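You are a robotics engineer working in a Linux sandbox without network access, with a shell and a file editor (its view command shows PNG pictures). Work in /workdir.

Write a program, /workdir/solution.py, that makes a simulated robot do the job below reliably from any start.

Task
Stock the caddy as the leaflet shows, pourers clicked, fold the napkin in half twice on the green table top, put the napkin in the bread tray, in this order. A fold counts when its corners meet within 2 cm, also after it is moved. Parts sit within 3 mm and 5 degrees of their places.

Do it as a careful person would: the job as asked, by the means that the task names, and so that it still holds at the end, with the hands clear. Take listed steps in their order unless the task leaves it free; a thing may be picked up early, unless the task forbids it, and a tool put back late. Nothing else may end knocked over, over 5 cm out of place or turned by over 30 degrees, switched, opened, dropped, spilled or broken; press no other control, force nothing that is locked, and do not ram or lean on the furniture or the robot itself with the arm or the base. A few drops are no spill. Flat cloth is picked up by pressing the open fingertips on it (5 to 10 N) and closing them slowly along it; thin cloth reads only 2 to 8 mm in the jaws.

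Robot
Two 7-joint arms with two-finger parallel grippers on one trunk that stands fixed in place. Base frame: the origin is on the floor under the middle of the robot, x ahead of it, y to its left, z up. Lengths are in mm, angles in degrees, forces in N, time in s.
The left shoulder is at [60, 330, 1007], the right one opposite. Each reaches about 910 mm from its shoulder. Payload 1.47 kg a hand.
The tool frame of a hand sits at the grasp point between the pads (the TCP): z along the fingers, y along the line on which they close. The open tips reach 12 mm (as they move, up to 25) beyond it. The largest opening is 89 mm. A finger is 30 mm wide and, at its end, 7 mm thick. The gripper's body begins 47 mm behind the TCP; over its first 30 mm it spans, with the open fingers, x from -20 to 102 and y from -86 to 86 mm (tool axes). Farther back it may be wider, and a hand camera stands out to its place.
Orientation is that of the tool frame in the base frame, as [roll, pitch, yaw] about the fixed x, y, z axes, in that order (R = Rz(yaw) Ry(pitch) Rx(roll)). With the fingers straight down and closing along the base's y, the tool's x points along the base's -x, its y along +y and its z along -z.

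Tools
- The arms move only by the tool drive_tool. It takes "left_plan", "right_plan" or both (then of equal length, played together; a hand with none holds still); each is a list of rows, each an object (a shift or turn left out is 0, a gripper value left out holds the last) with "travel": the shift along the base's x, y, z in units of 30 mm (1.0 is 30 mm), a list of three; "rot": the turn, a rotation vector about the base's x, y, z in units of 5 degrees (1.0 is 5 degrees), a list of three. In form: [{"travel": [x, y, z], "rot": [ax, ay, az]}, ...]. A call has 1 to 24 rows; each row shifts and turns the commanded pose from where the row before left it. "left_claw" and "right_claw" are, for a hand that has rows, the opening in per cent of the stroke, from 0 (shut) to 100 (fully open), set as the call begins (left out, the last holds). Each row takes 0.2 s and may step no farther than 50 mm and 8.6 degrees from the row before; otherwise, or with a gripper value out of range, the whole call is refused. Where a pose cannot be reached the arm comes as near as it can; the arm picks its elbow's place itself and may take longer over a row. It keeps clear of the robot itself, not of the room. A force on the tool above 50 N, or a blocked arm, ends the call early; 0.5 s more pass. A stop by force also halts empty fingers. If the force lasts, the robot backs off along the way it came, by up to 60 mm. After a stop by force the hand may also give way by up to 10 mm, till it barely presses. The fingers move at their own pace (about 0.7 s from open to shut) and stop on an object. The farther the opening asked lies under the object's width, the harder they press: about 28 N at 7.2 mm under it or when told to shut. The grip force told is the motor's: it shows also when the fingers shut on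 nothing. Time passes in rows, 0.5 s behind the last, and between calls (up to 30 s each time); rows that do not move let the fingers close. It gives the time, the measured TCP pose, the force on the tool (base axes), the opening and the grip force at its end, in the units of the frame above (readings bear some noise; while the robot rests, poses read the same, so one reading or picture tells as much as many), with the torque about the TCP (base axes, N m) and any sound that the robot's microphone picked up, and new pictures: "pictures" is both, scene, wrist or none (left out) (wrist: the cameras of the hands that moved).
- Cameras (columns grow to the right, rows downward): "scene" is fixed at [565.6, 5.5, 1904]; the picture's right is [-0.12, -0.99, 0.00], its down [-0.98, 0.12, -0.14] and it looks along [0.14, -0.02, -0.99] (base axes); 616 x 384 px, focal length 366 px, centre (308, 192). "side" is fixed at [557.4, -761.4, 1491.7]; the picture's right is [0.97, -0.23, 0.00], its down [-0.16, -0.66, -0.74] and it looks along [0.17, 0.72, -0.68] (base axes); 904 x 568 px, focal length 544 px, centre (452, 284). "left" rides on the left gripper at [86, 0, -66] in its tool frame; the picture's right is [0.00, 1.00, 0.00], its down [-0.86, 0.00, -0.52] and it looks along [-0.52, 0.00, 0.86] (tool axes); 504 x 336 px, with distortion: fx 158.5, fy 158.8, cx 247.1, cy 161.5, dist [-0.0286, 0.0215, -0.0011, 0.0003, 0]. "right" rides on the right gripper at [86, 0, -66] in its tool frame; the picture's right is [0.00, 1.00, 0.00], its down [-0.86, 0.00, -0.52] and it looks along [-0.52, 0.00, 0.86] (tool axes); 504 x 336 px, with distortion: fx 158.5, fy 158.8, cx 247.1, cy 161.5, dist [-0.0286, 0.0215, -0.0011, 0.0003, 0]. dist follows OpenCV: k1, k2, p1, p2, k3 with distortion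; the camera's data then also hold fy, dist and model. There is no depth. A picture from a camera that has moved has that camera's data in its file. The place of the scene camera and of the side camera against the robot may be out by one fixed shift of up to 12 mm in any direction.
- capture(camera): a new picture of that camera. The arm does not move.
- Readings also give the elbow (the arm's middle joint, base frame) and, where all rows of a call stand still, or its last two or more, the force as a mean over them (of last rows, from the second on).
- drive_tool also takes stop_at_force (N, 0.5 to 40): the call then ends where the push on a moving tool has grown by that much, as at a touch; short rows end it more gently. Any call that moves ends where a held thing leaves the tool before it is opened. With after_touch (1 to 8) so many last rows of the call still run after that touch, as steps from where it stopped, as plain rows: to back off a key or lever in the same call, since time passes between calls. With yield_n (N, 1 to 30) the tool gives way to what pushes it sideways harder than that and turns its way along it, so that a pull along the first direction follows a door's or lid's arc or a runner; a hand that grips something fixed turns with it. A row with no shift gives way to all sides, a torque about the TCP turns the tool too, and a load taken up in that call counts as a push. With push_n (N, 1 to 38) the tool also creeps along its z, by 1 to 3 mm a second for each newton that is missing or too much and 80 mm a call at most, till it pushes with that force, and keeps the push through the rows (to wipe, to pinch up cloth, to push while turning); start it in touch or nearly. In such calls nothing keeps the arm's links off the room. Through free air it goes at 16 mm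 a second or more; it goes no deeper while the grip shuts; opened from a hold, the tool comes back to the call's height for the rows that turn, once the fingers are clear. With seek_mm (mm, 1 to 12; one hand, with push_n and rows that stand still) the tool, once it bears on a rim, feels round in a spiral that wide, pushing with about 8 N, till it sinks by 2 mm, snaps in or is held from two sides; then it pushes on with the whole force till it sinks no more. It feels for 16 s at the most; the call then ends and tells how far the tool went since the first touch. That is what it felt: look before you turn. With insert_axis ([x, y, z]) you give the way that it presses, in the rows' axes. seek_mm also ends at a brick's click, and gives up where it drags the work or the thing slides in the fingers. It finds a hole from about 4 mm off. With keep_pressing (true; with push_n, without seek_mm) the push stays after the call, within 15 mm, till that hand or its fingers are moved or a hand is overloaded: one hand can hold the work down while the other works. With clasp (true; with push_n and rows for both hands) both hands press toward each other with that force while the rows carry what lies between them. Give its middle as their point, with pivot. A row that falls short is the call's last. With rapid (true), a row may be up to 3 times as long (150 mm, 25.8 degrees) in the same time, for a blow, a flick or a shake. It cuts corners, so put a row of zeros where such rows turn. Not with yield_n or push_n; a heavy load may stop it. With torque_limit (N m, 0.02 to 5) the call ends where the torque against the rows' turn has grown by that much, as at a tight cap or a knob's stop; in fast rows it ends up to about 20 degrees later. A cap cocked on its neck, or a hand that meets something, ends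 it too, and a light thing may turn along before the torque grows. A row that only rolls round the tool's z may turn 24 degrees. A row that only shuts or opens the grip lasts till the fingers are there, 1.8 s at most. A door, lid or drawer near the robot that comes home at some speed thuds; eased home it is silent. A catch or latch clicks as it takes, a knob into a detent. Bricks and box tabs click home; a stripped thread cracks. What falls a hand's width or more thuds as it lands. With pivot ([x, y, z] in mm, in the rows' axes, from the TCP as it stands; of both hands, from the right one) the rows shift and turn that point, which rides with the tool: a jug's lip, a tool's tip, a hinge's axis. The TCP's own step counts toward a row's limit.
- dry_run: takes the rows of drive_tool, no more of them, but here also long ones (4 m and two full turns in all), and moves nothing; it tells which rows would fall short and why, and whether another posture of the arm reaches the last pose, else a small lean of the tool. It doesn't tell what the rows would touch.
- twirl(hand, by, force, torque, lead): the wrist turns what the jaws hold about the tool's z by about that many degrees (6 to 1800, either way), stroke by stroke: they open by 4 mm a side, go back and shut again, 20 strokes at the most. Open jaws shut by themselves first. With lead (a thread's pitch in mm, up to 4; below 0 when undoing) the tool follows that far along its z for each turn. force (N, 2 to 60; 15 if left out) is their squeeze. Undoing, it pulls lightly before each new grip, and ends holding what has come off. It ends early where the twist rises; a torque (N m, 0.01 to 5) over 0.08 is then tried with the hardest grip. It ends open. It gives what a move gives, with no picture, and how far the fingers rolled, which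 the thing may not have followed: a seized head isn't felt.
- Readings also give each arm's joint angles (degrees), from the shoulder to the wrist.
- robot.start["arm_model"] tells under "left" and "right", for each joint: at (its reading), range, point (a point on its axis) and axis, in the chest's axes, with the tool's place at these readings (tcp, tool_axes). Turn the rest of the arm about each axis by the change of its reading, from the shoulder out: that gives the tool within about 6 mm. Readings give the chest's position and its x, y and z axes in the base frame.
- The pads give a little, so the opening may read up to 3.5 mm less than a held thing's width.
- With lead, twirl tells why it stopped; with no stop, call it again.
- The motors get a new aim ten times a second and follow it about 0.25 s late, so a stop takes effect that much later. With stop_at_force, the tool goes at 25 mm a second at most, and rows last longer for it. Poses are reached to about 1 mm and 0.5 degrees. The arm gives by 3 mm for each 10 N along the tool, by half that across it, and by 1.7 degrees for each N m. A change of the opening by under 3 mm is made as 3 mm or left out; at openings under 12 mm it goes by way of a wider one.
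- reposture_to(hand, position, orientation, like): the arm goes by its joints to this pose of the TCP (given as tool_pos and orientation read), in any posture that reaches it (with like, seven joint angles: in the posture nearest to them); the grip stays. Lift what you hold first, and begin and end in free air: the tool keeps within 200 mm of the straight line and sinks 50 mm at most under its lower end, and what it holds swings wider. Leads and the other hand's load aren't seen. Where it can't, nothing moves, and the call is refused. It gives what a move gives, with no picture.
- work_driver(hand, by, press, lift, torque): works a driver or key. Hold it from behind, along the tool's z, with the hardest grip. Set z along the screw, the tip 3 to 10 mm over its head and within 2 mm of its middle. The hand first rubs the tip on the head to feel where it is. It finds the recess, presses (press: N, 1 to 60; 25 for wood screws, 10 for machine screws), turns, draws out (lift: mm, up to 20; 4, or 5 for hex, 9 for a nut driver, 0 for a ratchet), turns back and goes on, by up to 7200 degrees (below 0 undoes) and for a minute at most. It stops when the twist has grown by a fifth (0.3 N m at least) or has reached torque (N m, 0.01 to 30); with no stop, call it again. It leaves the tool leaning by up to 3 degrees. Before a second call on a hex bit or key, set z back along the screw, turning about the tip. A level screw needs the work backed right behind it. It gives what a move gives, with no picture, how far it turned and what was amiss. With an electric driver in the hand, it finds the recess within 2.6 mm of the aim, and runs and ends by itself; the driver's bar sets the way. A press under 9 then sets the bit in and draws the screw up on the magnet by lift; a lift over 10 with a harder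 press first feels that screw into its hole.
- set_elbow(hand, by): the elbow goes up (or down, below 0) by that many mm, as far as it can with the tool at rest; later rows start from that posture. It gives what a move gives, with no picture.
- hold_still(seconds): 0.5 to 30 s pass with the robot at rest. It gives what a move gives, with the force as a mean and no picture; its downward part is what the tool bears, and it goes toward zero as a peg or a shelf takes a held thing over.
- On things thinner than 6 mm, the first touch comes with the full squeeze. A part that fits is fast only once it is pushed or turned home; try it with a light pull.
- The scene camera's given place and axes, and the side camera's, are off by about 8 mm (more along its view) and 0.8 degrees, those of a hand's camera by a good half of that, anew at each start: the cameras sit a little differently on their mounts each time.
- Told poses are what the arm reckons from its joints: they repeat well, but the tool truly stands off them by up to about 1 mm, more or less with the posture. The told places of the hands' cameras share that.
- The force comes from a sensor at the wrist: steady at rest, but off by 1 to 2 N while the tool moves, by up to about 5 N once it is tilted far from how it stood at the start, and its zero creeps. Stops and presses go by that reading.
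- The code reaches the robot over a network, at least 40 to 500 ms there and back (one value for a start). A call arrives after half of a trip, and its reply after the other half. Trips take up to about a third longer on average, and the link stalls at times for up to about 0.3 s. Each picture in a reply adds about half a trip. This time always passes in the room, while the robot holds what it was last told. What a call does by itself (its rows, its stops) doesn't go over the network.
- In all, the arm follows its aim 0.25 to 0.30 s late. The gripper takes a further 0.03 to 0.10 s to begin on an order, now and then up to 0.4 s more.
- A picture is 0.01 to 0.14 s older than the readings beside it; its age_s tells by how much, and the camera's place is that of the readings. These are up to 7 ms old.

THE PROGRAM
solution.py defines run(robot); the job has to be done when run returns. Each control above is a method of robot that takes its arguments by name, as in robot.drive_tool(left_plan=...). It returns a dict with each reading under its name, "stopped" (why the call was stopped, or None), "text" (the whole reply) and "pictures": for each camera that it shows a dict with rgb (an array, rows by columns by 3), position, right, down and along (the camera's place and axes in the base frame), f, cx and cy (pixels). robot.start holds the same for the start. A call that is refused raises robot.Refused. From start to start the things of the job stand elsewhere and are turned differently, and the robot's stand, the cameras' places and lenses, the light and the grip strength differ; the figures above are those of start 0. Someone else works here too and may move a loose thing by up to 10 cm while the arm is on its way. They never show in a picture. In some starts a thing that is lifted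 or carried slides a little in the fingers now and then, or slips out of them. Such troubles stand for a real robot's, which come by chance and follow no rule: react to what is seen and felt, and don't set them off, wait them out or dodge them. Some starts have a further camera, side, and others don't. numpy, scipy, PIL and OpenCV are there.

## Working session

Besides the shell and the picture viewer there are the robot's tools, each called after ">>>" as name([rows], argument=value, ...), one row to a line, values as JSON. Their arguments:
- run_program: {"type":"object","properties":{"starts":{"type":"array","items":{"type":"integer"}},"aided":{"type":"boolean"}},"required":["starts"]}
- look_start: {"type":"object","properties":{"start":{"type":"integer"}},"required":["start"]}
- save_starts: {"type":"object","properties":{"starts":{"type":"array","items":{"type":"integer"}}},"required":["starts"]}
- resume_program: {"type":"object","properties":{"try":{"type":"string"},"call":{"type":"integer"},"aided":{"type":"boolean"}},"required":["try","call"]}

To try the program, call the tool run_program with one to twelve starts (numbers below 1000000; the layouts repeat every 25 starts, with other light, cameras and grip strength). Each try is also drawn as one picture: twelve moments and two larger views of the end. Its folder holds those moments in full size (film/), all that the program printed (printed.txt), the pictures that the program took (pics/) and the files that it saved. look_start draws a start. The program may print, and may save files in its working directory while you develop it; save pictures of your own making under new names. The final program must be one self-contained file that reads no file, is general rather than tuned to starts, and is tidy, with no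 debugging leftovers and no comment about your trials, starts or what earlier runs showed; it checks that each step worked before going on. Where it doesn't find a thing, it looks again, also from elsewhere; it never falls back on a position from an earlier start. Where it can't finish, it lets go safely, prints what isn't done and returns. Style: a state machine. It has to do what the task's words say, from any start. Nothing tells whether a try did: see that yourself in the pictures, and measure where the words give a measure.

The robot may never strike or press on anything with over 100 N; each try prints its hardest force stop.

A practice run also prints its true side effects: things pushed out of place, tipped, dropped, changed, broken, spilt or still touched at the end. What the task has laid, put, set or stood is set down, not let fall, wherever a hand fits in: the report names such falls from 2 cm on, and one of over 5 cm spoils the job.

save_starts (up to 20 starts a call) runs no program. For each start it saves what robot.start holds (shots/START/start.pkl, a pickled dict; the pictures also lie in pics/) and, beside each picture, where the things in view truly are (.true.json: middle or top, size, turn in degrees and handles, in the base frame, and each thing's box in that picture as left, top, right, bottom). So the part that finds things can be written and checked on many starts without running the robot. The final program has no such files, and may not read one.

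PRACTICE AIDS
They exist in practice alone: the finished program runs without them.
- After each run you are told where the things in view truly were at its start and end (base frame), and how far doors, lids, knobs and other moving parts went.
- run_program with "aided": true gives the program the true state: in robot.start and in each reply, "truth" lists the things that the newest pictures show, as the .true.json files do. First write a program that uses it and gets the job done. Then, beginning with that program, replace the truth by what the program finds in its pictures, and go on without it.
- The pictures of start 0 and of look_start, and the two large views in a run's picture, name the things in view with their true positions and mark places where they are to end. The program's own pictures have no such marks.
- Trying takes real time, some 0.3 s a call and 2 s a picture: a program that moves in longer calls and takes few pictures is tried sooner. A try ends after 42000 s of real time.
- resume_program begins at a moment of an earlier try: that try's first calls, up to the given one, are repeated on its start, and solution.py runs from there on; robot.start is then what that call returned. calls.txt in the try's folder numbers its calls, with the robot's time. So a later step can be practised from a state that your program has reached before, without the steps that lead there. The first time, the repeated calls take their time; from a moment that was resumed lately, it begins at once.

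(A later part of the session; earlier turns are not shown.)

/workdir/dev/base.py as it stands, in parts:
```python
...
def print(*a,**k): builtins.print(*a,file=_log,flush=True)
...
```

View /workdir/view/a.png

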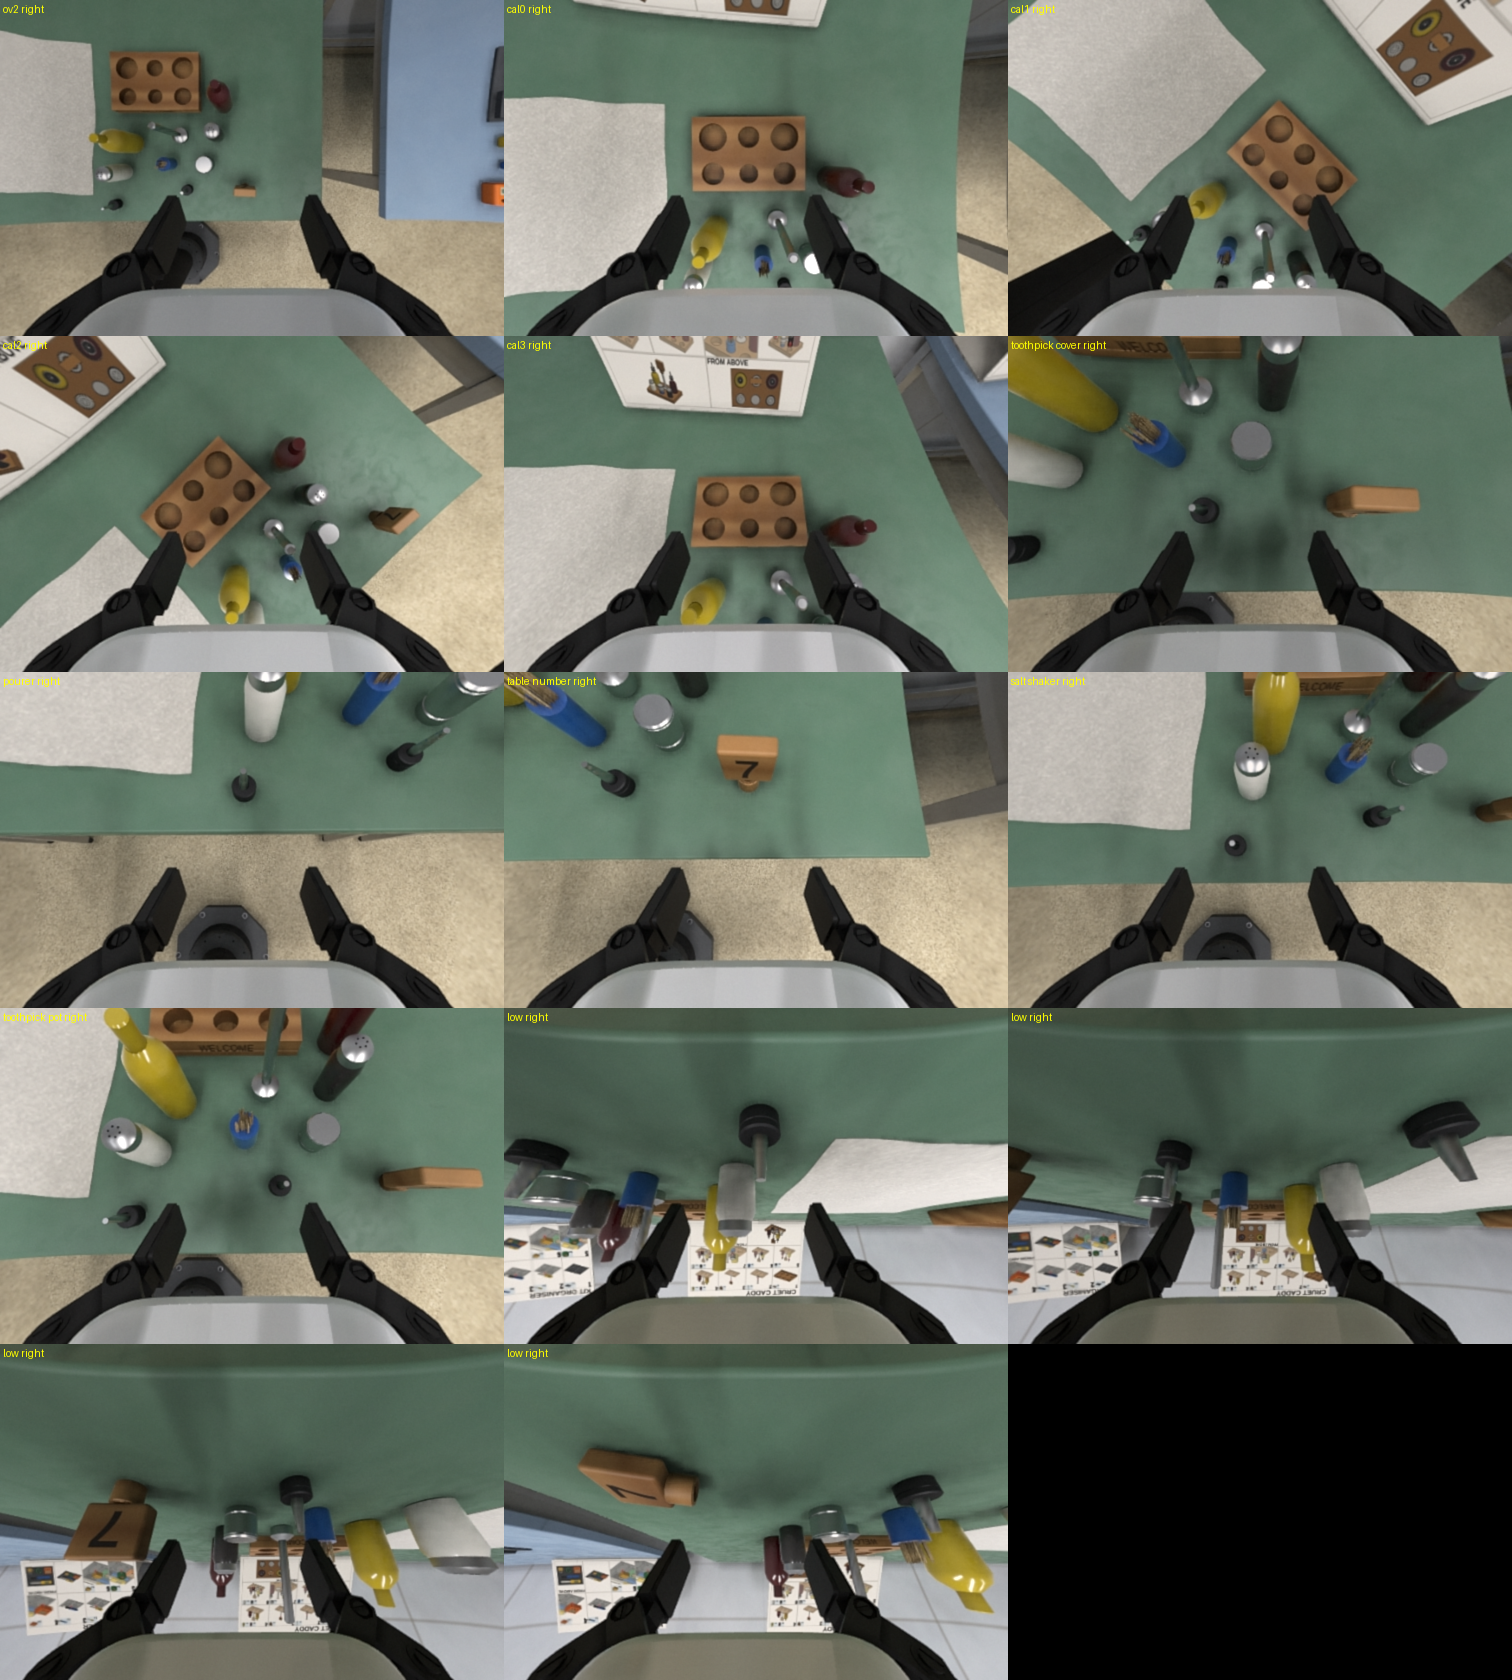

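```bash
cd /workdir; ls; cat dev/base.py
```

```text
dev
pics
runs
shots
solution.py
start0
view
import numpy as np, cv2, pickle, math
from scipy.spatial.transform import Rotation as Rot
def rpy(o): return Rot.from_euler('xyz',o,degrees=True).as_matrix()
def gf(heading=0.,tilt=0.,flip=True):
    R=np.diag([1.,-1.,-1.]) if flip else np.diag([-1.,1.,-1.])
    return Rot.from_euler('z',heading,degrees=True).as_matrix()@Rot.from_euler('y',-tilt,degrees=True).as_matrix()@R
class H:
    def __init__(s,robot):
        s.r=robot; s.last=robot.start; s.shots=[]
        s.cmd={h:s.pose(h) for h in ('left','right')}
    def pose(s,h): return np.array(s.last[h+'_tool_pos'],float), rpy(s.last[h+'_orientation'])
    def sync(s):
        s.cmd={h:s.pose(h) for h in ('left','right')}
    def path(s,ways,step=40,turn=7.5,claw=None,tail=0,quiet=False,**k):
        # ways: {hand:[(p,R),...]}
        rows={h:[] for h in ways}
        cur={h:s.cmd[h] for h in ways}
        for i in range(len(next(iter(ways.values())))):
            n=1;D={}
            for h in ways:
                p,R=ways[h][i]; p=np.array(p,float)
                if R is None: R=cur[h][1]
                d=p-cur[h][0]; rv=Rot.from_matrix(R@cur[h][1].T).as_rotvec(degrees=True)
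                n=int(max(n,np.ceil(np.linalg.norm(d)/step),np.ceil(np.linalg.norm(rv)/turn))); D[h]=(d,rv); cur[h]=(p,R)
            for h in ways: rows[h]+=[{'travel':(D[h][0]/n/30).tolist(),'rot':(D[h][1]/n/5).tolist()}]*n
        for h in ways: rows[h]+=[{'travel':[0,0,0]}]*tail
        N=len(rows[h])
        for i in range(0,N,24):
            a={h+'_plan':rows[h][i:i+24] for h in ways}
            if claw is not None:
                for h in ways: a[h+'_claw']=claw
            s.last=s.r.drive_tool(**a,**k)
            if s.last['stopped']: print('STOP',s.last['stopped']); break
        for h in ways:
            p1,R1=s.pose(h)
            if not quiet: print(h[0],'t',s.last['t'],'p',np.round(p1,1),'err',np.round(p1-cur[h][0],1),round(np.degrees(Rot.from_matrix(R1@cur[h][1].T).magnitude()),2),'F',s.last[h+'_ft_force'],'gap',s.last[h+'_finger_gap'],s.last[h+'_finger_force'])
            s.cmd[h]=cur[h]
            if s.last['stopped'] or k.get('push_n') or np.linalg.norm(p1-cur[h][0])>8: s.cmd[h]=(p1,cur[h][1])
        return s.last
    def go(s,h,p,R=None,**k): return s.path({h:[(p,R)]},**k)
    def stay(s,hs,n=1,**k): return s.path({h:[s.cmd[h]] for h in hs},tail=n-1,**k)
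    def snap(s,c,tag=''):
        r=s.r.capture(camera=c); s.shots.append((tag,c,r,s.last))
        for t in r.get('truth',[]) or []:
            if t['name']=='napkin': print('  nap',tag,t.get('own_corners'),t.get('lies_open'),t.get('top_z'))
        return r
    def save(s): pickle.dump([(t,c,r,{k:v for k,v in l.items() if k!='pictures'}) for t,c,r,l in s.shots],open('explore.pkl','wb'))
    def repost(s,h,p,R,like):
        o=Rot.from_matrix(R).as_euler('xyz',degrees=True)
        s.last=s.r.reposture_to(hand=h,position=[float(v) for v in p],orientation=[float(v) for v in o],like=like)
        print('repost',h,s.last['t'],s.last[h+'_tool_pos'],s.last[h+'_joint angles'],s.last['stopped'])
        s.cmd[h]=(np.array(p,float),R)
    def home(s):
        for h,y in (('left',330),('right',-330)):
            s.repost(h,[480,y,1080],gf(0,0),[0,-5,0,105,0,75,0])
    def nap(s):
        return np.array([t for t in s.shots[-1][2]['truth'] if t['name']=='napkin'][0]['own_corners'])
def RY(a): return Rot.from_euler('y',-a,degrees=True).as_matrix()
def RX(a): return Rot.from_euler('x',a,degrees=True).as_matrix()
def tip(p,R): return (np.array(p,float)-R[:,2]*25,R)
KEY={451.3:9,435.0:15,429.6:24,382.6:20,437.4:2,453.8:23}
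import builtins
_log=open('log.txt','w')
def print(*a,**k): builtins.print(*a,file=_log,flush=True)
def RZ(a): return Rot.from_euler('z',a,degrees=True).as_matrix()
```

```bash
cd /workdir; cat dev/e3.py; cat dev/e4.py; cat dev/kin.py; cat dev/mont.py; cat dev/show.py
```

```text
def run(robot):
    h=H(robot); B=('left','right')
    rot2,fold2={9:(0,1),15:(1,0),24:(0,0),20:(1,1)}[KEY[robot.start['left_tool_pos'][0]]]
    builtins.print('two-hand turn',rot2,'two-hand fold2',fold2)
    h.home()
    Rs={'left':gf(90,0),'right':gf(-90,0)}
    def slide(pts,d,R):
        hs=list(pts)
        h.path({k:[tip([*pts[k],800],R[k]),tip([*pts[k],746],R[k])] for k in hs},claw=0)
        h.stay(hs,2,push_n=5,insert_axis=[0,0,-1])
        h.path({k:[(h.cmd[k][0]+[*d,0],None)] for k in hs},push_n=5,step=15,insert_axis=[0,0,-1])
        h.path({k:[(h.cmd[k][0]+[0,0,35],None)] for k in hs}); h.sync()
    def take(ys,R,T=45,claw=50):
        hs=list(ys)
        h.path({k:[tip([465,ys[k],780],RY(T)@R[k]),tip([465,ys[k],735],RY(T)@R[k]),tip([494,ys[k],741],RY(T)@R[k])] for k in hs},claw=claw,step=25)
        h.stay(hs,1,claw=0); h.snap(hs[0],'pinch')
    def fold(ys,R,T=45):
        hs=list(ys)
        h.path({k:[tip([490,ys[k],770],RY(T)@R[k]),tip([450,ys[k],840],RY(T)@R[k]),tip([545,ys[k],885],RY(T/2)@R[k])] for k in hs},step=22)
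        h.snap('side','top'); c=h.nap(); far=c[c[:,2]<750]; 
        X={k:far[np.argmin(abs(far[:,1]-ys[k]))][0] for k in hs}
        dy=far[:,1].max()/2+far[:,1].min()/2-c[c[:,2]>750][:,1].max()/2-c[c[:,2]>750][:,1].min()/2
        h.path({k:[tip([X[k]-80,ys[k]+dy/2,820],R[k]),tip([X[k]-20,ys[k]+dy,754],R[k])] for k in hs},step=22)
        h.snap('side','end')
        h.stay(hs,1,claw=40)
        h.path({k:[(h.cmd[k][0]+[0,0,70],None)] for k in hs},step=30)
    h.path({k:[tip([590,y,900],Rs[k])] for k,y in (('left',250),('right',-40))},claw=0)
    slide({'left':(590,250),'right':(590,-40)},(-78,-10),Rs)
    ys={'left':252,'right':-58}
    take(ys,Rs); fold(ys,Rs)
    if rot2:
        R={'left':RX(15)@Rs['left'],'right':RY(15)@RX(15)@Rs['right']}; R['left']=Rs['left']
        C=np.array([650,92])
        P=lambda a:{'left':C+RZ(a)[:2,:2]@[0,90],'right':C+RZ(a)[:2,:2]@[0,-90]}
        h.path({k:[tip([*P(0)[k],800],R[k]),tip([*P(0)[k],747],R[k])] for k in B},claw=0)
        h.snap('side','fold1')
        h.stay(B,2,push_n=5,insert_axis=[0,0,-1])
        z={k:h.cmd[k][0]-[*P(0)[k],0] for k in B}
        h.path({k:[(z[k]+[*P(a)[k],0],(RZ(a)@R[k]) if k=='left' else R[k]) for a in np.linspace(0,-91,14)[1:]] for k in B},push_n=5,insert_axis=[0,0,-1])
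        h.path({k:[(h.cmd[k][0]+[0,0,50],None)] for k in B}); h.sync()
        h.path({k:[tip([560,y,850],Rs[k])] for k,y in (('left',250),('right',-60))})
    else:
        h.path({'right':[tip([560,-150,900],Rs['right'])],'left':[([650,92,820],gf(0,0))]},claw=100)
        h.snap('side','fold1')
        h.go('left',[650,92,758]); h.stay(['left'],2,push_n=7)
        h.path({'left':[(h.cmd['left'][0],gf(-91,0))]},push_n=7)
        h.go('left',h.cmd['left'][0]+[0,0,60]); h.sync()
        h.path({'left':[([600,200,850],gf(0,0)),tip([560,250,850],Rs['left'])]})
    h.snap('side','turned'); c=h.nap()
    near=c[c[:,0]<640]; x0=near[:,0].mean(); y0=near[:,1].mean()
    R2={'left':RX(-18)@Rs['left'],'right':RX(18)@Rs['right']}
    if abs(x0-483)>4:
        slide({'left':(560,y0+80)},(483-x0,0),Rs)
        h.snap('side','slid')
    if fold2:
        ys={'left':y0+145,'right':y0+16}; take(ys,R2); fold(ys,R2)
        h.go('right',*tip([520,-200,950],Rs['right']))
    else:
        h.go('right',*tip([520,-200,950],Rs['right']))
        ys={'left':y0+80}; take(ys,Rs); fold(ys,Rs)
    h.go('left',*tip([560,y0+80,870],Rs['left']))
    h.snap('side','fold2');h.snap('left','fold2'); c=h.nap()
    slide({'left':(c[:,0].mean()-100,y0+80)},(483+160-c[:,0].mean(),0),Rs)
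    h.snap('left','over')
    take({'left':y0+80},Rs,claw=65)
    h.path({'left':[tip([490,y0+80,790],RY(45)@Rs['left']),tip([540,y0+80,880],RY(35)@Rs['left']),tip([600,y0+80,950],RY(25)@Rs['left'])]},step=22)
    h.snap('side','hang')
    tr=[t for t in robot.start['truth'] if t['name']=='bread tray' and 'top' in t][0]
    a=tr['yaw']+90; u=RZ(a)[:,0]; C=np.array([*tr['top'][:2],0]); R=RZ(a)@RY(25)@Rs['left']
    h.path({'left':[tip(C+u*75+[0,0,950],R),tip(C+u*75+[0,0,905],R)]},step=25)
    h.snap('side','over tray')
    h.path({'left':[tip(C+u*20+[0,0,860],R),tip(C-u*35+[0,0,805],R),tip(C-u*62+[0,0,760],R)]},step=15)
    h.snap('side','down')
    h.stay(['left'],1,claw=25)
    h.path({'left':[(h.cmd['left'][0]-R[:,2]*50,None),([*(C[:2]-[40,0]),900],gf(0,30))]})
    h.snap('side','done');h.snap('left','done')
    h.save()
def run(robot):
    h=H(robot)
    h.home()
    T={}
    for t in robot.start['truth']: T.setdefault(t['name'],t)
    def look(c,hd,tilt,tag):
        R=gf(hd,tilt); h.go('right',np.array(c)-R@[86,0,-66],R); h.stay(['right'],1); h.snap('right',tag)
    look([680,-270,1150],0,30,'ov0')
    look([640,-150,1100],0,30,'ov1')
    look([640,-420,1100],0,30,'ov2')
    look([800,-225,1020],0,30,'cal0')
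    look([770,-170,1020],45,30,'cal1')
    look([770,-280,1020],-45,30,'cal2')
    look([740,-225,1020],0,50,'cal3')
    for n,dx,z in (('toothpick cover',-70,890),('pourer',-70,890),('table number',-80,890),('salt shaker',-90,920),('toothpick pot',-70,920)):
        c=T[n]['centre']
        look([c[0]+dx,c[1],1000],0,40,'via') if 0 else h.go('right',np.array([c[0]+dx,c[1],1020])-gf(0,40)@[86,0,-66],gf(0,40))
        look([c[0]+dx,c[1],z],0,40,n)
        h.go('right',h.cmd['right'][0]+[0,0,100])
    h.go('right',[500,-300,1000],gf(0,0))
    h.go('right',[470,-300,900],gf(90,0)); h.go('right',[470,-300,900],gf(170,0))
    for y in (-130,-230,-330,-420):
        R=gf(0,35,False); h.go('right',np.array([470,y,805])-R@[86,0,-66],R); h.stay(['right'],1); h.snap('right','low')
    h.save()
import numpy as np
from scipy.spatial.transform import Rotation as Rot
class Kin:
    def __init__(s,start,h):
        m=start['arm_model'][h]; s.at=np.array(m['at']); s.rng=np.array(m['range']); s.pt=np.array(m['point']); s.ax=np.array(m['axis'])
        s.ax/=np.linalg.norm(s.ax,axis=1)[:,None]
        s.tcp=np.array(m['tcp']); s.R=np.array(m['tool_axes']).T; s.o=np.array(start['chest position'])
    def fk(s,q):
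        R=np.eye(3);t=np.zeros(3);P=[];A=[]
        for i in range(7):
            P.append(R@s.pt[i]+t);A.append(R@s.ax[i])
            Ri=Rot.from_rotvec(s.ax[i]*np.radians(q[i]-s.at[i])).as_matrix()
            t=t+R@(s.pt[i]-Ri@s.pt[i]);R=R@Ri
        return R@s.tcp+t+s.o,R@s.R,np.array(P)+s.o,np.array(A)
    def ik(s,p,R,q0,it=60):
        q=np.array(q0,float)
        for _ in range(it):
            p1,R1,P,A=s.fk(q)
            e=np.r_[p-p1,200*Rot.from_matrix(R@R1.T).as_rotvec()]
            if np.linalg.norm(e)<.05: break
            J=np.vstack([np.cross(A,p1-P).T,200*A.T]); J[:,2]=0
            dq=np.degrees(J.T@np.linalg.solve(J@J.T+100*np.eye(6),e))
            q=np.clip(q+dq/max(1,abs(dq).max()/15),s.rng[:,0],s.rng[:,1])
        return q,np.linalg.norm(e)
import pickle,sys,numpy as np
from PIL import Image, ImageDraw
def mont(ims,cols,name,labels=None):
    w=max(i.shape[1] for i in ims);h=max(i.shape[0] for i in ims)
    rows=(len(ims)+cols-1)//cols
    M=Image.new('RGB',(w*cols,h*rows))
    d=ImageDraw.Draw(M)
    for k,i in enumerate(ims):
        M.paste(Image.fromarray(np.ascontiguousarray(i)),((k%cols)*w,(k//cols)*h))
        if labels: d.text(((k%cols)*w+3,(k//cols)*h+3),str(labels[k]),fill=(255,255,0))
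    M.save(f'/workdir/view/{name}.png')
def up(im,k):
    return np.array(Image.fromarray(np.ascontiguousarray(im)).resize((int(im.shape[1]*k),int(im.shape[0]*k)),Image.LANCZOS))
import sys,glob; sys.path.insert(0,'/workdir/dev')
from mont import *
import cv2
run=sorted(glob.glob('/workdir/runs/*'))[-1] if len(sys.argv)<2 or sys.argv[1]=='-' else glob.glob(f'/workdir/runs/{sys.argv[1]}*')[0]
S=pickle.load(open(run+'/explore.pkl','rb'))
if len(sys.argv)>2: S=eval('S['+sys.argv[2]+']')
ims=[]
for t,c,r,l in S:
    p=r['pictures'][c]; im=p['rgb']
    if c in('side','scene'):
        d=np.array([690,100,760])-p['position']; z=d@p['along']; u=p['cx']+p['f']*(d@p['right'])/z; v=p['cy']+p['f']*(d@p['down'])/z
        k=504/(p['f']*720/z)
        im=cv2.warpAffine(im,np.array([[k,0,252-k*u],[0,k,168-k*v]]),(504,336),flags=cv2.INTER_CUBIC)
    ims.append(im)
mont(ims,3,'a',[f'{t} {c}' for t,c,r,l in S])
```

```bash
cd /workdir; python3 -c "
import pickle,json
S=pickle.load(open('runs/009_start9/explore.pkl','rb'))
t,c,r,l=S[0]
for x in r['truth']: print(x)
p=r['pictures'][c]; print({k:v for k,v in p.items() if k!='rgb'})
print(l.keys()); print(l['text'][:1500])
s=pickle.load(open('shots/9/start.pkl','rb')); print(s.keys()); print(s['text'][:3000])
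"; ls runs/009_start9 runs/009_start9/film; python3 dev/show.py 009_start9 0:9
```

```text
{'name': 'oil bottle', 'centre': [677.0, -164.0, 790.0], 'size': [45.0, 45.0, 100.0], 'yaw': -106.0, 'tilt': 0, 'foot_top_z': [740.0, 840.0]}
{'name': 'number stand', 'centre': [694.0, -274.0, 800.0], 'size': [34.0, 34.0, 120.0], 'yaw': -79.0, 'tilt': 0, 'foot_top_z': [740.0, 860.0]}
{'name': 'vinegar bottle', 'centre': [767.0, -370.0, 790.0], 'size': [45.0, 45.0, 100.0], 'yaw': -77.0, 'tilt': 0, 'foot_top_z': [740.0, 840.0]}
{'name': 'salt shaker', 'centre': [612.0, -141.0, 772.0], 'size': [36.0, 36.0, 65.0], 'yaw': -99.0, 'tilt': 0, 'foot_top_z': [740.0, 805.0]}
{'name': 'toothpick pot', 'centre': [630.0, -248.0, 767.0], 'size': [30.0, 30.0, 55.0], 'yaw': -99.0, 'tilt': 0, 'foot_top_z': [740.0, 795.0]}
{'name': 'pepper shaker', 'centre': [696.0, -355.0, 772.0], 'size': [36.0, 36.0, 65.0], 'yaw': -82.0, 'tilt': 0, 'foot_top_z': [740.0, 805.0]}
{'name': 'toothpick cover', 'centre': [629.0, -332.0, 756.0], 'size': [36.0, 36.0, 33.0], 'yaw': -96.0, 'tilt': 0, 'foot_top_z': [740.0, 773.0]}
{'name': 'table number', 'centre': [575.0, -419.0, 769.0], 'size': [44.0, 21.0, 58.0], 'yaw': -93.0, 'tilt': 0, 'foot_top_z': [740.0, 798.0]}
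{'name': 'pourer', 'centre': [538.0, -122.0, 760.0], 'size': [24.0, 24.0, 40.0], 'yaw': -71.0, 'tilt': 0, 'foot_top_z': [740.0, 780.0]}
{'name': 'pourer', 'centre': [571.0, -288.0, 760.0], 'size': [24.0, 24.0, 40.0], 'yaw': -107.0, 'tilt': 0, 'foot_top_z': [740.0, 780.0]}
{'name': 'napkin', 'centre': [735.0, 99.0, 740.0], 'corners': [[903.0, 270.0, 741.0], [561.0, 279.0, 741.0], [559.0, -65.0, 741.0], [900.0, -73.0, 741.0]], 'top_z': 742.0, 'own_corners': [[561.0, 279.0, 741.0], [559.0, -65.0, 741.0], [900.0, -73.0, 741.0], [903.0, 270.0, 741.0]], 'lies_open': 1.0}
{'name': 'green table top', 'top': [925.0, 100.0, 740.0], 'size': [1380.0, 840.0], 'yaw': -90.0}
{'name': 'bread tray', 'top': [761.0, 437.0, 746.0], 'size': [223.0, 223.0], 'yaw': -90.0}
{'name': 'cruet caddy', 'centre': [810.0, -225.0, 751.0], 'size': [190.0, 124.0, 22.0], 'yaw': -90.0, 'tilt': 0, 'foot_top_z': [740.0, 762.0]}
{'name': 'bread tray', 'centre': [761.0, 437.0, 757.0], 'size': [235.0, 235.0, 35.0], 'yaw': -90.0, 'tilt': 0, 'foot_top_z': [740.0, 775.0]}
{'position': array([ 680.9, -270.6, 1151. ]), 'right': array([ 0.0053, -1.    ,  0.0013]), 'down': array([-0.9998, -0.0052,  0.0226]), 'along': array([-0.0226, -0.0014, -0.9998]), 'f': 158.5, 'cx': 247.1, 'cy': 161.5, 'fy': 158.8, 'dist': array([-0.0286,  0.0215, -0.0011,  0.0003,  0.    ]), 'model': 'radial', 'age_s': 0.114}
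dict_keys(['stopped', 'text', 't', 'left_tool_pos', 'left_orientation', 'left_ft_force', 'left_mean force', 'left_moment', 'left_finger_gap', 'left_finger_force', 'left_joint angles', 'left_elbow', 'right_tool_pos', 'right_orientation', 'right_ft_force', 'right_mean force', 'right_moment', 'right_finger_gap', 'right_finger_force', 'right_joint angles', 'right_elbow', "right joints allow a turn about the tool's z of", 'chest position', 'chest axes', 'truth'])
t: 11.4
left_tool_pos: [479.8, 329.8, 1079.8]
left_orientation: [-179.9, 0.1, -0.2]
left_ft_force: [0.0, 0.0, -0.1]
left_mean force: [-0.03, -0.23, 0.02]
left_moment: [0.0, 0.0, 0.0]
left_finger_gap: 88.8
left_finger_force: 0.1
left_joint angles: [3.7, -11.3, -3.2, 110.4, -0.7, 81.0, 0.5]
left_elbow: [54.0, 333.0, 1305.1]
right_tool_pos: [638.4, -269.7, 1050.3]
right_orientation: [180.0, -29.9, 0.3]
right_ft_force: [0.1, -0.3, -0.3]
right_mean force: [0.12, -0.2, -0.41]
right_moment: [0.04, -0.02, 0.02]
right_finger_gap: 88.8
right_finger_force: 0.1
right_joint angles: [3.8, -0.5, 2.9, 115.3, -5.6, 35.6, 10.2]
right_elbow: [110.1, -324.0, 1300.1]
right joints allow a turn about the tool's z of: [160.0, -180.0]
chest position: [-0.1, -0.1, 1006.9]
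chest axes: [[1.0, 0.0, 0.0], [0.0, 1.0, 0.0], [0.0, 0.0, 1.0]]
dict_keys(['stopped', 'text', 't', 'left_tool_pos', 'left_orientation', 'left_ft_force', 'left_moment', 'left_finger_gap', 'left_finger_force', 'left_joint angles', 'left_elbow', 'right_tool_pos', 'right_orientation', 'right_ft_force', 'right_moment', 'right_finger_gap', 'right_finger_force', 'right_joint angles', 'right_elbow', 'chest position', 'chest axes', 'pictures', 'arm_model'])
t: 0.0
left_tool_pos: [451.3, 103.6, 1031.7]
left_orientation: [180.0, 0.0, -180.0]
left_ft_force: [0.0, 0.0, 0.0]
left_moment: [0.0, 0.0, 0.0]
left_finger_gap: 88.8
left_finger_force: 0.0
left_joint angles: [27.6, -5.2, 2.3, 112.0, 0.2, 73.2, -150.1]
left_elbow: [81.8, 316.1, 1304.0]
right_tool_pos: [442.7, -278.2, 998.5]
right_orientation: [179.9, 0.1, -179.9]
right_ft_force: [0.0, 0.0, 0.0]
right_moment: [0.0, 0.0, 0.0]
right_finger_gap: 88.8
right_finger_force: 0.0
right_joint angles: [80.2, -38.9, -58.0, 127.3, -32.9, 78.0, -143.5]
right_elbow: [75.9, -496.9, 1253.2]
chest position: [-0.1, -0.1, 1006.9]
chest axes: [[1.0, 0.0, 0.0], [0.0, 1.0, 0.0], [0.0, 0.0, 1.0]]
runs/009_start9:
calls.txt
explore.pkl
film
film.png
log.txt
pics
printed.txt
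solution.py

runs/009_start9/film:
00_0s.png
01_7s.png
02_13s.png
03_26s.png
04_33s.png
05_38s.png
06_44s.png
07_50s.png
08_56s.png
09_67s.png
10_72s.png
11_77s.png
```

View /workdir/view/a.png

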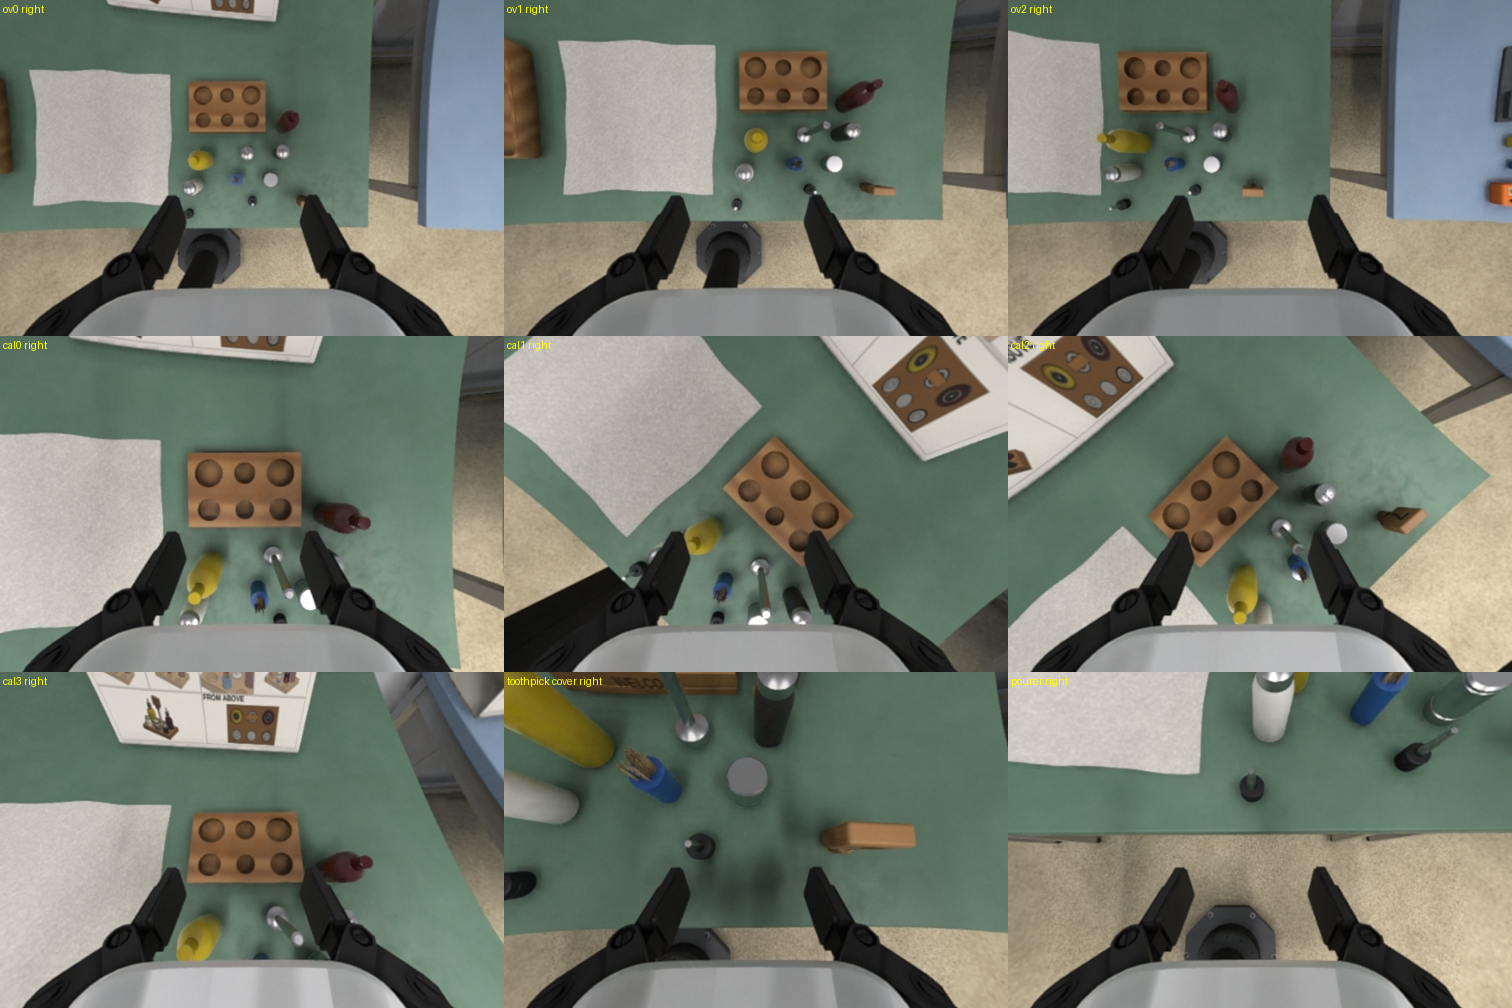

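View /workdir/start0/pics/000_side.png

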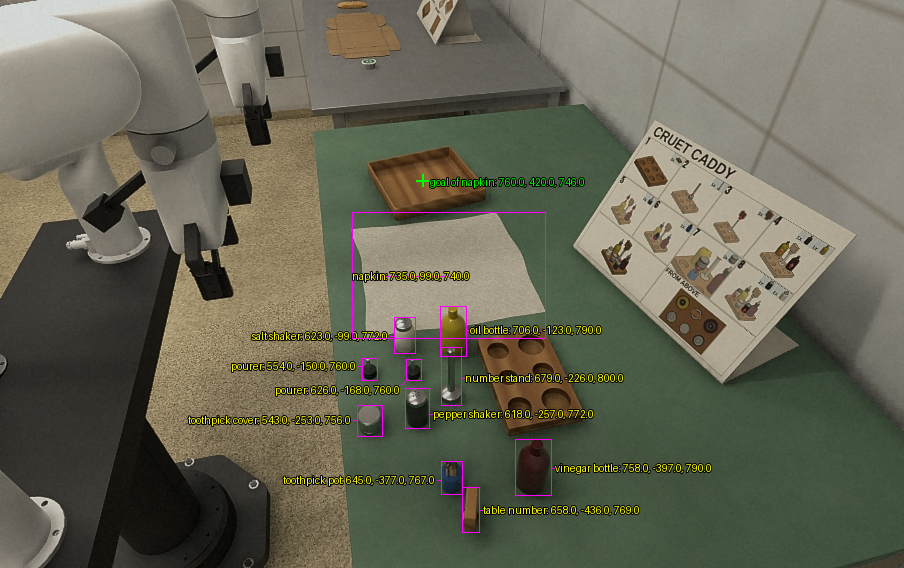

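```bash
cd /workdir; python3 dev/show.py 009_start9 9:16; cp view/a.png view/b.png; python3 dev/show.py 009_start3 7:16
```

```text
(no output)
```

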